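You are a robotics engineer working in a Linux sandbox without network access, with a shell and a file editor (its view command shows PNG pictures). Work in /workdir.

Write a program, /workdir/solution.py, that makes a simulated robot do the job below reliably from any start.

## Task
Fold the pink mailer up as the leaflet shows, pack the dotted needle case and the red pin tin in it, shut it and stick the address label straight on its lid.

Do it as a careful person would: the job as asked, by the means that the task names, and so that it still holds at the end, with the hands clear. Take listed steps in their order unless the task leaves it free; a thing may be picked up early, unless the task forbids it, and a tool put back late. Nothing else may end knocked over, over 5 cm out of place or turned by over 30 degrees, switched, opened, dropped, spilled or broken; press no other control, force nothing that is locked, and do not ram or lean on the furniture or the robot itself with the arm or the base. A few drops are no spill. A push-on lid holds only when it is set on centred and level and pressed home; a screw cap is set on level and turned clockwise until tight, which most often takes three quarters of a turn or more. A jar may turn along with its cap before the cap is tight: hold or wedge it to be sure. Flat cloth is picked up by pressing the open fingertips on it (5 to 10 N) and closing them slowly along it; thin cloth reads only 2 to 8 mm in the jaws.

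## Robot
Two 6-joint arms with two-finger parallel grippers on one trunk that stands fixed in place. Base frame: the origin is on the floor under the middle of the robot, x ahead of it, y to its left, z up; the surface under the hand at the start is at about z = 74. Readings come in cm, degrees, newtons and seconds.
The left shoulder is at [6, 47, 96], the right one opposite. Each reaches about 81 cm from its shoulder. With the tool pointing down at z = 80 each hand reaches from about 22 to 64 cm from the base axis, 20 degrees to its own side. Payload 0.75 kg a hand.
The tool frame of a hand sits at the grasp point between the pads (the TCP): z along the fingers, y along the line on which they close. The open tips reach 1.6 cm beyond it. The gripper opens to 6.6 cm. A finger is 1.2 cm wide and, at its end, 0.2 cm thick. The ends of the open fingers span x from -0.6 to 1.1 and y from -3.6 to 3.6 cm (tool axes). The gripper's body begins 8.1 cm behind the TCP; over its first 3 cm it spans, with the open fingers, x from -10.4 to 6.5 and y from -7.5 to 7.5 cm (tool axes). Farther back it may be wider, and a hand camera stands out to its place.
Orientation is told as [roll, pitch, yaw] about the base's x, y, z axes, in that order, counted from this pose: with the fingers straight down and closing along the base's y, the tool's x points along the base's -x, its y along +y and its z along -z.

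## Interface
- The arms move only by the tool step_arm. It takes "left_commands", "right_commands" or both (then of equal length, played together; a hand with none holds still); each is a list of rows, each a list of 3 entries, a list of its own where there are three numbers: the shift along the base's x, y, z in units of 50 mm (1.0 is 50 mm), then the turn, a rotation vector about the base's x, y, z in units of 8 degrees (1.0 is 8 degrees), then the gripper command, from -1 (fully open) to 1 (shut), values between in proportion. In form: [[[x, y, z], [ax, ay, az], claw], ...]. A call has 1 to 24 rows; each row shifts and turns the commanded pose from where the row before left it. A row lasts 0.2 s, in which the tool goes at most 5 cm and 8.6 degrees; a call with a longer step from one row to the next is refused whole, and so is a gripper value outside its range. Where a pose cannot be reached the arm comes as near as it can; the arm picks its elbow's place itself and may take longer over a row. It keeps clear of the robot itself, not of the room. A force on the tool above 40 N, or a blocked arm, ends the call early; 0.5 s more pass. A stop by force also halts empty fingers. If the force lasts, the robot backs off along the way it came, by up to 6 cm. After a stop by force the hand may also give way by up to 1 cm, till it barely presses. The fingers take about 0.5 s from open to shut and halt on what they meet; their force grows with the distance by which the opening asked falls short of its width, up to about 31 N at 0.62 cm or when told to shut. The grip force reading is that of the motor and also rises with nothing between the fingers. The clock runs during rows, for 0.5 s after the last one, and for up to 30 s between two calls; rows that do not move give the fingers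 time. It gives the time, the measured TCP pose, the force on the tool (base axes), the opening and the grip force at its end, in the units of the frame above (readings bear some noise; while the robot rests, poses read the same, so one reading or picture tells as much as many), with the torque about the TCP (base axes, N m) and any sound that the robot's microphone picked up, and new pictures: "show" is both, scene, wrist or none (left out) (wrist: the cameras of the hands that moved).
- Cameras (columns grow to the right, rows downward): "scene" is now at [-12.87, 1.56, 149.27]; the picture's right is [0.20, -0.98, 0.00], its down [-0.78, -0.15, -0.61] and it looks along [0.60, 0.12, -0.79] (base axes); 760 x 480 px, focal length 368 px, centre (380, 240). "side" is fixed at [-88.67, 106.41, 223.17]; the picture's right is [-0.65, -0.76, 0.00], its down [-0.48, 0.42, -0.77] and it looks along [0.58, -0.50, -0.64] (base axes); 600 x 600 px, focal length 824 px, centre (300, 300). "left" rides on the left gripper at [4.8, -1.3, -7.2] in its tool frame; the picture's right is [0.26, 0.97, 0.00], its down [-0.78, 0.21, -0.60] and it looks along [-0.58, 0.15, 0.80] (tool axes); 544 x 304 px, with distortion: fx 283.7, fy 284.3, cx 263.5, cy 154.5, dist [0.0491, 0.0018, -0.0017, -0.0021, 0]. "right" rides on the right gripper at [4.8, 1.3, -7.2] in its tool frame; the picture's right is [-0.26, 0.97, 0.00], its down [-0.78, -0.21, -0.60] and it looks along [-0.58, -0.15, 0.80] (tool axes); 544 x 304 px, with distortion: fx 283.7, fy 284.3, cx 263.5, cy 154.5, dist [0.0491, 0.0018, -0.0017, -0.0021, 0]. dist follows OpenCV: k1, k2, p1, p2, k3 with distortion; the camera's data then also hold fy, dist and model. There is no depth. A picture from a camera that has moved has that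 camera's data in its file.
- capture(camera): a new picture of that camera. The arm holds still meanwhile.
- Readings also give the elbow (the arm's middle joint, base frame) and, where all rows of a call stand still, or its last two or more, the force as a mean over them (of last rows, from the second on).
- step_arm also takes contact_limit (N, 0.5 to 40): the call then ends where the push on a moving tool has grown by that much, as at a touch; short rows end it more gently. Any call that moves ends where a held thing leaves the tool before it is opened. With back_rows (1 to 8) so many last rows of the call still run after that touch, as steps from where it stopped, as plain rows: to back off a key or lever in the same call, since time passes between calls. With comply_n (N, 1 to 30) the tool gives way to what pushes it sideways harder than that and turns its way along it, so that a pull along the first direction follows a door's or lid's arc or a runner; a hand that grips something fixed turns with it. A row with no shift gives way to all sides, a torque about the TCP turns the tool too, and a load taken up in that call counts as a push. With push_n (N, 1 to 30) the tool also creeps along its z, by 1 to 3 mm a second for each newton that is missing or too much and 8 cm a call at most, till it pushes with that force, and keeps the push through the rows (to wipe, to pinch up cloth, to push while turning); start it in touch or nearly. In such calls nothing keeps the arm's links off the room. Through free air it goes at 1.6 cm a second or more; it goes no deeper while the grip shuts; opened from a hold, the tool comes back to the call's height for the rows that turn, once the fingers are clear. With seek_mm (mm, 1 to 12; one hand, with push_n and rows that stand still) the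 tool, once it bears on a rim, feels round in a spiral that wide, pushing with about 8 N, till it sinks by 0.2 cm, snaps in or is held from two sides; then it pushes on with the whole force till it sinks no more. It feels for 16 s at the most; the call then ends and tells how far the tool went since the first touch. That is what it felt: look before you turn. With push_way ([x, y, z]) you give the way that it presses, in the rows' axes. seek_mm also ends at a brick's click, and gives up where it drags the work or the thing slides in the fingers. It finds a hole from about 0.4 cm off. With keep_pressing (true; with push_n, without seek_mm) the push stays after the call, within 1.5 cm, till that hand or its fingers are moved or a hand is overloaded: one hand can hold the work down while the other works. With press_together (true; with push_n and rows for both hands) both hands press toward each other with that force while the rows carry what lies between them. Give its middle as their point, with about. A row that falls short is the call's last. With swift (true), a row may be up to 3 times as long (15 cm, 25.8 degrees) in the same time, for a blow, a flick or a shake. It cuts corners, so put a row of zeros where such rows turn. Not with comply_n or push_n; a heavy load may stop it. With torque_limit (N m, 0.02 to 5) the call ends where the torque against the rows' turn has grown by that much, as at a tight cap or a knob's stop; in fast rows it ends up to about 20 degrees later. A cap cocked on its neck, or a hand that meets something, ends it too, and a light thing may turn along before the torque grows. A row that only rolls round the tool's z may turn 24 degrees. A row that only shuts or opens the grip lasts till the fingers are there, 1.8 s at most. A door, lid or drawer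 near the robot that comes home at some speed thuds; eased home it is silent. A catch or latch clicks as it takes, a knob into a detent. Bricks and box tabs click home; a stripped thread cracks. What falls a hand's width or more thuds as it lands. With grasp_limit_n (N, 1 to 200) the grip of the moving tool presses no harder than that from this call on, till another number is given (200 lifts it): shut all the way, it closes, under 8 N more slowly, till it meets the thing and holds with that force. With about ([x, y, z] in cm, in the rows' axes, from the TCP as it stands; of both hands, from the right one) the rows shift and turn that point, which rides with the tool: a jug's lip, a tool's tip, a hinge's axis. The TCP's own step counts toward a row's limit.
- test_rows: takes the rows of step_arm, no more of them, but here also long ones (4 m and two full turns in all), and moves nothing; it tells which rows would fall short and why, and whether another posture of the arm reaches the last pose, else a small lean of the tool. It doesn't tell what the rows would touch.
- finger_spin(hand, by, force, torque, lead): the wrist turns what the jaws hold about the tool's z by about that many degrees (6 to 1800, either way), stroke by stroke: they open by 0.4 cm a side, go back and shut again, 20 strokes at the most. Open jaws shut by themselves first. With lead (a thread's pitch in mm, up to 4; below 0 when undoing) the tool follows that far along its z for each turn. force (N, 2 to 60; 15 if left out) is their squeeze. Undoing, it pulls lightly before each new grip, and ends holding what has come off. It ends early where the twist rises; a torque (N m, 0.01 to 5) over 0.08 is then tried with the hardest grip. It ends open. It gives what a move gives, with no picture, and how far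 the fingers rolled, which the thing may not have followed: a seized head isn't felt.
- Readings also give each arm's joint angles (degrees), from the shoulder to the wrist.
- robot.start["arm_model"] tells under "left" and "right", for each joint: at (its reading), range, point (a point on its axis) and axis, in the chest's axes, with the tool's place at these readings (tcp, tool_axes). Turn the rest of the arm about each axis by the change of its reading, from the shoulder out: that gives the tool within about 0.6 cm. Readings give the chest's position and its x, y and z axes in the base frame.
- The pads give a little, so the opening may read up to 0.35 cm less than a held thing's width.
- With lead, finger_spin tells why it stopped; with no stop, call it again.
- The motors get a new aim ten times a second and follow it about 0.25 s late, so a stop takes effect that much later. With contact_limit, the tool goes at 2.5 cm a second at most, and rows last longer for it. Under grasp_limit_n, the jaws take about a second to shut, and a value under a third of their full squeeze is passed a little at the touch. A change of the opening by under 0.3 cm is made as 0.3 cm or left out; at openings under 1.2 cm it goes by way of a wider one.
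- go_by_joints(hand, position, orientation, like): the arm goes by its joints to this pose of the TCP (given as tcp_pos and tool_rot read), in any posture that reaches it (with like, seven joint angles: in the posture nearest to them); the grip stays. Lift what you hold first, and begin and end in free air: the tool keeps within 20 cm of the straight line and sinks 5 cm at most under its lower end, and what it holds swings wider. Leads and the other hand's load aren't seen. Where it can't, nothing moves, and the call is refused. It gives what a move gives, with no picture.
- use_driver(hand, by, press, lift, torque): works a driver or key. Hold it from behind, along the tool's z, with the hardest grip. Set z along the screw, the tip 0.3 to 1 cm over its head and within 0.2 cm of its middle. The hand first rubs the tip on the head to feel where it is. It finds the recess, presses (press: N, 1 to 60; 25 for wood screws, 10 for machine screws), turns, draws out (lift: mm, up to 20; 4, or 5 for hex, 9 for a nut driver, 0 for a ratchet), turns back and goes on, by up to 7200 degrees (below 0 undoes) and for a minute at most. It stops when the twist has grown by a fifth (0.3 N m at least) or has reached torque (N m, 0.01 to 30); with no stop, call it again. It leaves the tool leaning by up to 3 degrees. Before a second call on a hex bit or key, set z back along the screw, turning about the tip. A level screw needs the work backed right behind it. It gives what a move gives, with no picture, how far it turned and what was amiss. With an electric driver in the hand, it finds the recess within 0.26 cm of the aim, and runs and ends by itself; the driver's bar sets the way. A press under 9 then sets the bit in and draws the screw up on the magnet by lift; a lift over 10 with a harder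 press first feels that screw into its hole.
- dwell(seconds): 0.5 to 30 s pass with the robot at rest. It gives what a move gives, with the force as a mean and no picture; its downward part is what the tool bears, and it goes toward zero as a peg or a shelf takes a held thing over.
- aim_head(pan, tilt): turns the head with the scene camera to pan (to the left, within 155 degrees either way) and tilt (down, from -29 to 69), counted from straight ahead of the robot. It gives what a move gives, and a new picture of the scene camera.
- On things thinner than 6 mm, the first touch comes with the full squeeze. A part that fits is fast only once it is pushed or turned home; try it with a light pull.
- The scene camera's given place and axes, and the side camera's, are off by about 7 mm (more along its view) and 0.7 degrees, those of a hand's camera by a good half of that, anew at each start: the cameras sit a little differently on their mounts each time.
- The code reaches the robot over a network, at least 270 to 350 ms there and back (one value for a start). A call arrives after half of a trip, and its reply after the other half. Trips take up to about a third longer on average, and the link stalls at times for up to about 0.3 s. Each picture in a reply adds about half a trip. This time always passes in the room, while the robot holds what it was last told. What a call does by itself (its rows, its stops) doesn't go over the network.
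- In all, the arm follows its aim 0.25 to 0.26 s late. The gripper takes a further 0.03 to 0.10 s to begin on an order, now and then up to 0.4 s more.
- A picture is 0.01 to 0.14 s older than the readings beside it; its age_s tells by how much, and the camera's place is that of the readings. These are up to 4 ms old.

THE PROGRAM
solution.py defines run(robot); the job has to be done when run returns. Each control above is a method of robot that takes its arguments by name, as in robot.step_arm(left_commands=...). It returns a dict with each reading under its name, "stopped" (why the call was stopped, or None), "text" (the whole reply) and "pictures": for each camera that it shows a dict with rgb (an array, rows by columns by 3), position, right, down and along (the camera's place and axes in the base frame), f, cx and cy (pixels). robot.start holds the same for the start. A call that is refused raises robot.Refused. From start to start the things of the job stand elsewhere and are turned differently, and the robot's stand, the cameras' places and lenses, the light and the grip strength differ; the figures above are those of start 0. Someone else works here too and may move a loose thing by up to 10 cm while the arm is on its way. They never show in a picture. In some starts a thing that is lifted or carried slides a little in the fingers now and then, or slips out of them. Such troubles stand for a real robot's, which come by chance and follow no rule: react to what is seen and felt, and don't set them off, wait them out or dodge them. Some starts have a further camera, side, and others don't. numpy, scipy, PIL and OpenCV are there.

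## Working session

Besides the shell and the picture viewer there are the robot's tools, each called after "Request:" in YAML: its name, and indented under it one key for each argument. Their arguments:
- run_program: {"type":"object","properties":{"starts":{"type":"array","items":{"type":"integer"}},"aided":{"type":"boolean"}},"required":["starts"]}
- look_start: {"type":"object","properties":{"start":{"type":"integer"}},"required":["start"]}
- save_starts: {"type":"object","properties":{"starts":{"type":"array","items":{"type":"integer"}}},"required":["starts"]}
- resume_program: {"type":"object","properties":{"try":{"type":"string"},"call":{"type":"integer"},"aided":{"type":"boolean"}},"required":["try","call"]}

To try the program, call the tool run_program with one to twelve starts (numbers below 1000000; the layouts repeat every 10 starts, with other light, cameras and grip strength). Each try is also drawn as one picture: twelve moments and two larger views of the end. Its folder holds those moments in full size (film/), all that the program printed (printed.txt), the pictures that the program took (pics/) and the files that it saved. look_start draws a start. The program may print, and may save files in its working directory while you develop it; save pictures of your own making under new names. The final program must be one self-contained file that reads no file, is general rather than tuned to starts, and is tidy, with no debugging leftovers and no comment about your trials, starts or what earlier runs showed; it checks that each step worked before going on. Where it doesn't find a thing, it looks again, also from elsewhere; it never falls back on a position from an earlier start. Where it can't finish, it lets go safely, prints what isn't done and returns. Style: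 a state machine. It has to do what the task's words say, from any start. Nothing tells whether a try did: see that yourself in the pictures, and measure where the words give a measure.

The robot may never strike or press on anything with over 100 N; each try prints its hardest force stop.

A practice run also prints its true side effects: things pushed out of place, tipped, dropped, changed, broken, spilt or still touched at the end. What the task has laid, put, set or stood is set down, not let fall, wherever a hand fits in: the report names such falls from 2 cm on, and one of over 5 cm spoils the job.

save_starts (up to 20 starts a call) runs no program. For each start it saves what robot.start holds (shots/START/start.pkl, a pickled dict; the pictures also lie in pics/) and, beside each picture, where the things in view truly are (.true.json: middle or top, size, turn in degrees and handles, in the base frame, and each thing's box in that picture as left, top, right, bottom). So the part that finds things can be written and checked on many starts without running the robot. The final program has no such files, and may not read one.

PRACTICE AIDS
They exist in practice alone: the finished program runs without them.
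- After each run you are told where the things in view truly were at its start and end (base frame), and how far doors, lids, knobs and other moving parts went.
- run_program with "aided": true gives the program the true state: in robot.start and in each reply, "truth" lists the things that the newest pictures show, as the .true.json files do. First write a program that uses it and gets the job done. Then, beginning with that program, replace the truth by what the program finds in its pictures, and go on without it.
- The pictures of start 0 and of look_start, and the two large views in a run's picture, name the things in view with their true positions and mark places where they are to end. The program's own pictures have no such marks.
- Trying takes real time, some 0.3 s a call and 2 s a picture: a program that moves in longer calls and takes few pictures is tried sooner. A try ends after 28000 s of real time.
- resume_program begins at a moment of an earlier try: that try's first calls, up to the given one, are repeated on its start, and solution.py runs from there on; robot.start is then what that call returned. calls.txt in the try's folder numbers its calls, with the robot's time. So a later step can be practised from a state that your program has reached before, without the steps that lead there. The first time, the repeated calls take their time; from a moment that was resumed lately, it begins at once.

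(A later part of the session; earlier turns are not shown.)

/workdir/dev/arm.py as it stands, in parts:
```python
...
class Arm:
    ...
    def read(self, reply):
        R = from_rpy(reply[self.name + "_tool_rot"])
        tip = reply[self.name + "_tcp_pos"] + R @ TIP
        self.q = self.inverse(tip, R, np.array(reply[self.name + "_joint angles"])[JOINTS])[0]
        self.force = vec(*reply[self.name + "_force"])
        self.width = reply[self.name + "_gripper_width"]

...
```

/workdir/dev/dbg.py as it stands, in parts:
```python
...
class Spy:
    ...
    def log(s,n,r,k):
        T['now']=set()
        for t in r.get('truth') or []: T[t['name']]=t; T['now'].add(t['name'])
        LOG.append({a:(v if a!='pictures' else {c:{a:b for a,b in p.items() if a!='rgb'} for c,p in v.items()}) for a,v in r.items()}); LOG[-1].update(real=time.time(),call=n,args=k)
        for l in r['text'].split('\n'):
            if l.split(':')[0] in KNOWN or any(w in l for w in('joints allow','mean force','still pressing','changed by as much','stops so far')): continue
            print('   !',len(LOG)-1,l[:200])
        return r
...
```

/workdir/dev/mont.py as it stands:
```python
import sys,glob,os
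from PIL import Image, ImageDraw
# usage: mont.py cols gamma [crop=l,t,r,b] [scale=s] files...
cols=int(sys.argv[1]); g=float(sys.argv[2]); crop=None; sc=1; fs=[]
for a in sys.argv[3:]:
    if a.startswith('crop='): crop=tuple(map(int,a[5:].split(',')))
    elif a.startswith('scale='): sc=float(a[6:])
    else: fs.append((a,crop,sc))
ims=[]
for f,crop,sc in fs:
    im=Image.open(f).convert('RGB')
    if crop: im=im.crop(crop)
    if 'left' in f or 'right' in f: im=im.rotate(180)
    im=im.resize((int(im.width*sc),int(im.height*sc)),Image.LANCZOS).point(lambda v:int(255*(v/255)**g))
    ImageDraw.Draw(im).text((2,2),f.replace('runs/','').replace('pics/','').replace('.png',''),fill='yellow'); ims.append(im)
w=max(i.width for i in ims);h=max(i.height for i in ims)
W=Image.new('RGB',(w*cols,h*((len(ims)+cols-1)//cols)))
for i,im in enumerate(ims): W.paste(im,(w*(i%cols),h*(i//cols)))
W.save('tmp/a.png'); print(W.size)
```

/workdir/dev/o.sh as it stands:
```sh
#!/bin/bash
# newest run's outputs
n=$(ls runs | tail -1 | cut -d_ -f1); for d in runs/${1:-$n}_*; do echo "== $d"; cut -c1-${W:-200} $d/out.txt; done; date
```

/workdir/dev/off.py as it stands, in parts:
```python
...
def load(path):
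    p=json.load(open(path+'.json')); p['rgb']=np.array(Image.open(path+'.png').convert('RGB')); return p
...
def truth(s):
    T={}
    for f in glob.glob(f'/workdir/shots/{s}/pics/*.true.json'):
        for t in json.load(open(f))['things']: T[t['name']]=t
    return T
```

```bash
cd /workdir; cat dev/e7.py | cut -c1-220; d=$(grep -l -i drag runs/0*/out.txt runs/0*/printed.txt 2>/dev/null); echo $d; for f in $d; do grep -i -A2 drag $f | cut -c1-200 | head -20; done; python3 - <<'E'
exec(open('dev/off.py').read())
T=truth(0)
for n,t in T.items():
    if 'moves' in t: print(n[12:],t.get('handles'),t['shut_open'],end=' | ')
    elif 'goal' in n or 'feeder' in n: print('\n',json.dumps(t))
E
```

```text
def main(a):
    var=which(a.r)//10; print('variant',var)
    c,u,v=a.frame()
    def st(m='',h='right'): a.say(h,m); a.state()
    if var==5:
        Rl=aim(-Z,-v); hold=c-2*u
        a.path(left=[(hold+8*Z,Rl,-1),(hold+2*Z,Rl)],right=[(V(32,-25,95),R0,-1)]*2,step=3)
        a.touch('left',-4*Z); st('touch','left')
        for k in range(3): a.by('left',-0.25*Z,wait=1); st('dn','left')
        for k in range(2): a.by('left',V(-1,2,0),step=0.4); st('drag','left')
        a.go('left',None,rot(Z,20)@Rl,turn=2); st('turn','left')
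        for k in range(2): a.by('left',V(1,-2,0),step=0.15,push_n=8); st('drag',"left")
        return
    n=-u; e=c+20.8*u-2.5*v
    tilt={2:40,3:20}.get(var,15)
    Rr=aim(unit(-Z+n*np.tan(np.radians(tilt))),-v); g=1 if var==3 else -1
    y=Rr[:,1]*np.sign(Rr[:,1]@n); off=3.3*y*(g<0)
    Rl=aim(-Z,-v); hold=c-2*u+(0 if var!=4 else 10*Z)
    a.path(left=[(hold+8*Z,Rl,1),(hold+2*Z,Rl)],right=[(e+off+12*Z,Rr,g),(e+off+2*Z,Rr)],step=3)
    if var!=4:
        a.touch('left',-4*Z); a.by('left',-0.6*Z,wait=1); a.say('left')
    a.touch('right',-4*Z); st('touch'); print('A',a.tip('right')-off)
    for k in range(3):
        a.by('right',0.8*n,step=0.08,push_n=2,push_way=[0,0,-1]); st('slide')
    for k in range(5):
        if var in (0,2,3): a.by('right',0.9*Z,step=0.15,push_n=2,push_way=n.tolist())
        else: a.by('right',0.9*Z+0.4*n,step=0.15)
        st('rise')
    a.cap('right'); a.cap()
runs/010_start57/out.txt
drag t11.8 left cmd[33.87  4.99 74.4 ] tip[34.08  4.21 75.23] d[ 0.21 -0.78  0.83] dR[-1.44 -1.47 -0.52] F[ 4.5 -7.5  6.3] w6.53
 M [34.7, 1.1, 75.0] -95.0 0 BW=0 FW=0 LBE=0 LFE=0 LIW=-0 LOW=0 LWT=-0 RBE=-0 RFE=-0 ROW=0
drag t13.8 left cmd[32.87  6.99 74.4 ] tip[32.99  6.11 75.24] d[ 0.12 -0.88  0.84] dR[-1.44 -1.47 -0.62] F[ 4.1 -7.1  6.7] w6.53
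 M [34.6, 1.3, 75.0] -95.0 0 BW=-0 FW=0 LBE=0 LFE=0 LIW=-0 LOW=0 LWT=-0 RBE=0 RFE=-0 ROW=-0
turn t16.6 left cmd[32.87  6.99 74.4 ] tip[33.51  6.97 75.2 ] d[ 0.64 -0.02  0.8 ] dR[-0.42 -1.56 -0.61] F[ 2.9 -0.1  4.7] w6.6
--
drag t20.4 left cmd[33.87  4.99 74.4 ] tip[34.11  5.45 75.16] d[0.23 0.45 0.76] dR[ 0.26 -0.97  0.2 ] F[-3.2  6.7  5.3] w6.6
 M [34.8, 0.9, 75.0] -94.0 0 BW=-0 FW=0 LBE=0 LFE=0 LIW=-0 LOW=0 LWT=-0 RBE=0 RFE=-0 ROW=0
drag t24.2 left cmd[34.87  2.99 74.4 ] tip[35.01  3.59 75.13] d[0.14 0.6  0.73] dR[ 0.43 -0.82  0.3 ] F[-5.1  8.2  8.1] w6.6
 M [35.4, -0.2, 75.0] -93.0 0 BW=0 FW=0 LBE=0 LFE=0 LIW=-0 LOW=0 LWT=-0 RBE=0 RFE=-0 ROW=0
real 101.29915022850037
left front ear [[28.9, -17.6, 75.0]] [90.0, 0.0] | left outer wall None [90.0, 0.0] | left wall top None [90.0, 0.0] | front wall None [90.0, 0.0] | left inner wall [[21.1, -11.0, 75.0]] [90.0, 0.0] | left back ear [[27.6, -2.9, 75.0]] [90.0, 0.0] | back wall None [90.0, 0.0] | 
 {"name": "label feeder", "centre": [45.3, -29.3, 78.6], "size": [12.0, 11.8, 7.5], "yaw": -91.0, "tilt": 0, "foot_top_z": [74.9, 82.4]}
tuck flap [[37.8, 15.3, 75.0]] [90.0, 0.0] | right front ear [[52.7, -15.4, 75.0]] [90.0, 0.0] | 
```

```bash
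cd /workdir; W=420 dev/o.sh 027 | grep -v '^   !' | head -40; python3 - <<'E'
import pickle
L=pickle.load(open('/workdir/runs/027_start7/log.pkl','rb'))
for r in L[10:34]: print(r['call'],round(r['t'],1),r['right_tcp_pos'],r['right_gripper_width'],r['right_gripper_force'],r['right_force'])
E
```

```text
== runs/027_start5
model head 0.9966887417218543 [ 38.22  -9.71  75.21 -90.33]
('front ear', 1) (15, 9, 0) [-0.11  0.26 -0.11] [12.9  -4.01  3.9 ] 4.9
   1:-0.00,-0.07,0.0|12,3 2:-0.01,-0.09,0.0|11,1 5:-0.03,-0.09,0.0|11,1 9:-0.02,-0.08,0.0|10,1 12:-0.02,-0.08,0.0|11,0 16:-0.01,-0.12,0.0|11,1 19:-0.04,-0.15,0.0|12,-0 24:-0.04,-0.15,0.1|13,-1 27:-0.05,-0.14,0.0|14,-2 34:-0.02,-0.17,0.1|16,-4 48:-0.02,-0.18,0.1|16,-6 41:1.70,-3.52,-0.3|2,-1 w 1.33
('front ear', -1) (45, 9, 1) [0.01 1.56 0.62] [16.6  -3.59  2.8 ] 3.28
   8:-0.61,0.04,0.1|16,0 10:-0.62,0.01,0.1|22,-3 10:-0.61,-0.02,0.1|20,-3 10:-0.61,-0.03,0.2|21,-2 10:-0.63,-0.05,0.2|22,-2 10:-0.63,-0.09,0.2|27,-4 10:-0.62,-0.09,0.3|28,-4 10:-0.61,-0.11,0.4|29,-2 11:-0.60,-0.14,0.4|32,-3 12:-0.63,-0.23,0.5|34,-4 12:0.77,-1.11,0.7|1,0 w 1.89
('back ear', 1) (30, 4, 0) [-3.53 -0.    1.61] [-0.  -0.5  0. ] 0.02
   -0:0.11,-0.61,-0.2|0,-2 -0:0.27,-0.96,-0.2|0,-1 -0:0.48,-1.36,-0.1|1,-2 -0:0.58,-1.63,-0.2|1,-1 -0:0.75,-1.94,-0.2|1,-1 w 0.02
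('back ear', -1) (6, 4, 0) [-3.15  0.15  1.6 ] [-1.7  0.5  0. ] 0.0
   0:0.95,-0.34,0.2|-2,3 w 0.0
real 411
== runs/027_start7
model head 0.9967213114754099 [ 34.39   1.43  75.   -94.28]
('front ear', 1) (6, 4, 1) [-0.19  0.07 -0.16] [ 5.98 -2.02  3.8 ] 6.39
   0:0.04,-0.04,-0.0|6,0 0:0.04,-0.05,-0.0|4,1 1:0.03,-0.08,-0.0|5,0 2:0.01,-0.05,-0.0|5,0 5:-0.00,-0.04,0.0|4,1 8:0.03,-0.06,-0.0|5,0 12:0.03,-0.09,-0.0|6,-0 14:0.02,-0.07,0.0|6,-1 19:0.02,-0.06,0.0|5,-0 24:0.03,-0.04,-0.0|6,-1 32:0.05,-0.06,0.0|6,-0 38:0.05,-0.03,-0.0|5,1 48:0.06,-0.05,-0.0|6,-1 66:0.08,-0.02,0.0|5,-0 w 1.55
('front ear', -1) (30, 4, 1) [0.15 0.41 0.09] [ 8.61 -1.4   2.3 ] 6.32
   1:0.00,-0.01,0.1|8,-0 1:0.00,0.00,0.1|6,1 1:0.02,-0.03,-0.1|7,-0 3:0.03,-0.05,-0.1|6,0 1:1.05,-1.43,-0.8|-1,-0 w 4.5
('back ear', 1) (15, 9, 1) [-0.27  0.71 -0.16] [12.87 -4.07  5.8 ] 4.03
   2:0.01,-0.06,0.0|14,-2 4:0.02,-0.09,0.1|14,-3 6:-0.00,-0.09,0.1|15,-4 8:-0.01,-0.10,0.1|18,-4 9:-0.00,-0.14,0.1|17,-2 13:-0.01,-0.17,0.2|21,-4 15:0.01,-0.19,0.2|21,-3 18:-0.03,-0.20,0.2|23,-4 20:0.01,-0.24,0.3|24,-4 38:1.79,-3.25,0.1|-0,2 w 1.58
('back ear', -1) (15, 4, 0) [0.2  0.24 0.01] [ 7.02 -3.78  3.5 ] 6.04
   1:-0.04,-0.01,0.1|6,-3 1:-0.04,-0.02,0.1|6,-3 2:-0.04,-0.05,0.2|7,0 2:-0.04,-0.05,0.2|5,0 3:-0.05,-0.09,0.2|5,-0 5:-0.03,-0.07,0.1|7,1 5:-0.03,-0.08,0.1|6,0 8:-0.05,-0.07,0.2|6,2 12:-0.03,-0.07,0.2|5,2 15:-0.04,-0.07,0.2|5,1 17:-0.06,-0.09,0.2|5,1 23:-0.02,-0.11,0.2|6,-1 32:-0.01,-0.12,0.2|6,-0 45:-0.01,-0.09,0.3|8,-1 62:0.01,-0.10,0.2|6,-1 w 1.15
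real 523
== runs/027_start9
model head 0.9966996699669967 [ 39.4    0.19  75.31 -92.08]
('front ear', 1) (30, 9, 1) [-0.26  1.34  0.48] [12.54  2.1   2.6 ] 3.67
   5:-0.37,-0.03,-0.0|15,1 5:-0.37,-0.06,-0.0|15,-0 6:-0.37,-0.08,0.0|15,-1 7:-0.38,-0.12,-0.0|16,-0 8:-0.37,-0.11,0.0|15,-2 9:-0.37,-0.14,0.0|19,-1 10:-0.39,-0.18,0.0|21,-2 10:-0.38,-0.20,0.1|23,-3 11:-0.35,-0.24,0.1|25,-3 12:-0.37,-0.27,0.1|28,-3 15:-0.36,-0.36,0.2|29,-4 17:-0.37,-0.38,0.2|29,-2 34:1.49,-4.96,-2.9|-0,0 w 2.29
('front ear', -1) (6, 9, 1) [ 0.28  0.16 -0.04] [12.5 -6.6  9.4] 5.56
   1:0.03,-0.04,0.1|10,-0 1:0.04,-0.04,0.0|9,2 4:0.03,-0.05,0.1|10,1 6:0.02,-0.07,0.1|12,-1 10:0.03,-0.05,0.1|12,-0 15:0.02,-0.04,0.2|10,-2 20:0.01,-0.07,0.2|11,-0 26:0.02,-0.07,0.2|10,-1 35:0.04,-0.08,0.2|12,-2 48:0.06,-0.05,0.2|11,-3 42:1.70,-3.43,-0.4|1,-1 w 0.0
('back ear', 1) (45, 4, 1) [-3.28 -0.16  2.22] [-1.35 -1.74  2.  ] 0.0
   0:0.06,-0.03,0.1|1,-2 0:0.23,-0.93,-0.3|0,-2 0:0.31,-1.30,-0.5|1,-1 0:0.46,-1.61,-0.5|1,-1 0:0.52,-1.86,-0.7|1,-1 0:0.77,-2.25,-0.6|1,-1 w 0.0
('back ear', -1) (15, 4, 1) [-0.08  0.5  -0.07] [ 7.18 -4.03  5.4 ] 5.42
   1:0.00,-0.02,0.0|6,-1 1:-0.00,-0.02,0.0|4,3 2:-0.01,-0.03,0.0|6,0 3:-0.00,-0.07,0.0|5,-0 4:-0.01,-0.07,0.0|6,1 6:-0.01,-0.07,0.0|5,2 9:-0.02,-0.09,0.0|6,-2 10:-0.01,-0.11,0.0|5,-1 -0:1.86,-2.73,-1.0|-2,3 w 2.03
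real 521
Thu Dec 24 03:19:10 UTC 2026
step_arm 31.9 [26.43, -9.42, 77.6] 6.6 0.0 [-0.4, 0.4, 1.1]
step_arm 36.4 [26.74, -8.34, 76.88] 6.6 0.1 [-3.4, -5.8, 2.2]
step_arm 42.3 [26.73, -8.42, 76.86] 6.39 2.5 [-2.5, -5.8, 3.8]
step_arm 44.0 [26.72, -8.54, 76.85] 6.04 3.1 [-2.1, -6.7, -0.4]
step_arm 45.8 [26.69, -8.68, 76.86] 5.74 3.6 [-0.4, -5.8, -0.5]
step_arm 47.0 [26.69, -8.69, 76.86] 5.7 2.7 [0.3, -4.0, -2.1]
step_arm 48.7 [26.66, -8.81, 76.88] 5.36 2.9 [0.1, -4.7, -0.9]
step_arm 50.5 [26.67, -8.98, 76.92] 5.05 2.8 [-0.3, -4.5, -2.2]
step_arm 51.7 [26.67, -8.97, 77.16] 5.05 3.4 [0.5, -4.2, -2.2]
step_arm 52.9 [26.65, -8.93, 77.44] 5.02 2.6 [-0.1, -5.0, -2.6]
step_arm 54.7 [26.64, -8.98, 77.73] 4.74 4.5 [-0.7, -5.7, -1.3]
step_arm 55.9 [26.64, -8.98, 77.9] 4.71 3.0 [-1.8, -5.6, -1.6]
step_arm 57.2 [26.65, -8.89, 78.28] 4.71 2.5 [-0.5, -4.6, -0.4]
step_arm 59.0 [26.63, -8.9, 78.71] 4.37 2.5 [-1.1, -5.9, -0.7]
step_arm 60.7 [26.66, -8.77, 79.26] 4.03 3.1 [-0.7, -5.5, 1.1]
step_arm 62.5 [26.61, -8.78, 79.68] 3.44 2.7 [0.5, -5.0, 1.2]
step_arm 64.2 [26.61, -8.62, 80.25] 2.64 2.7 [-1.6, -6.2, 3.5]
step_arm 66.0 [26.68, -7.96, 81.06] 1.55 2.0 [-0.4, -4.8, 4.6]
step_arm 68.0 [26.19, -12.67, 85.85] 6.57 0.0 [1.1, 1.9, -0.5]
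step_arm 69.2 [25.98, -13.05, 86.01] 6.57 0.0 [0.5, 2.2, -0.8]
step_arm 73.9 [27.18, -5.01, 79.66] 6.57 0.1 [-1.7, -2.1, 1.8]
step_arm 75.7 [27.06, -5.05, 76.81] 0.0 24.2 [1.9, 0.3, 31.7]
step_arm 80.2 [27.05, -5.08, 76.81] 0.0 23.9 [1.8, 1.3, 31.6]
step_arm 86.0 [27.06, -5.14, 76.82] 0.0 23.6 [0.9, 1.3, 30.9]
```

```bash
cd /workdir; python3 - <<'E'
exec(open('dev/off.py').read())
for s in range(10):
    T={}
    for k in (s,s+10): T.update(truth(k))
    g=lambda n:(T[n]['centre'][:2],T[n]['yaw']) if n in T else None
    print(s,'tin',g('red pin tin')[0] if g('red pin tin') else None,'case',g('dotted needle case'),'feed',g('label feeder'),'lab',g('address label'),'board',g('black project board'),[ (n,T[n].get('centre'),T[n].get('size')) for n in T if not any(w in n for w in('mailer','tin','case','label','board'))])
E
python3 dev/mont.py 2 0.8 runs/027_start5/pics/*scene.png runs/027_start9/pics/*scene.png; ls runs/027_start5/pics | head
```

```text
0 tin [32.0, 26.2] case ([56.9, 28.1], 62.0) feed ([45.3, -29.3], -91.0) lab ([40.8, -29.2], -91.0) board ([41.0, -0.2], -91.0) []
1 tin [29.6, 24.2] case ([48.3, 31.8], -90.0) feed None lab ([44.5, -31.7], -87.0) board ([42.4, -2.7], -87.0) []
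2 tin [35.7, 30.5] case ([49.6, 26.2], 117.0) feed ([40.6, -26.9], -92.0) lab ([36.1, -26.8], -92.0) board ([36.6, 2.2], -92.0) []
3 tin [36.6, 40.0] case ([49.7, 36.8], 57.0) feed ([41.4, -27.0], -90.0) lab ([36.9, -27.0], -90.0) board ([36.1, 2.0], -90.0) []
4 tin [29.9, 30.0] case ([50.6, 22.1], 36.0) feed ([41.4, -32.6], -93.0) lab ([36.9, -32.4], -93.0) board ([37.9, -3.4], -93.0) []
5 tin [42.6, 28.8] case ([58.7, 27.3], 93.0) feed None lab ([47.1, -37.9], -90.0) board ([46.4, -8.9], -90.0) []
6 tin [29.1, 20.5] case ([46.8, 23.9], -99.0) feed ([41.0, -32.9], -91.0) lab ([36.5, -32.8], -91.0) board ([36.6, -3.7], -91.0) []
7 tin [31.1, 30.2] case ([54.7, 28.7], 35.0) feed None lab ([40.8, -32.6], -91.0) board ([40.9, -3.6], -91.0) []
8 tin [28.3, 17.2] case ([50.4, 23.7], -48.0) feed ([46.4, -37.1], -90.0) lab ([41.8, -37.1], -90.0) board ([41.3, -8.1], -90.0) []
9 tin [31.4, 24.9] case ([63.4, 25.4], -116.0) feed ([51.5, -28.1], -92.0) lab ([46.9, -28.0], -92.0) board ([47.2, 1.0], -92.0) []
(1520, 960)
000_left.json
000_left.png
000_right.json
000_right.png
000_scene.json
000_scene.png
000_side.json
000_side.png
002_scene.json
002_scene.png
```

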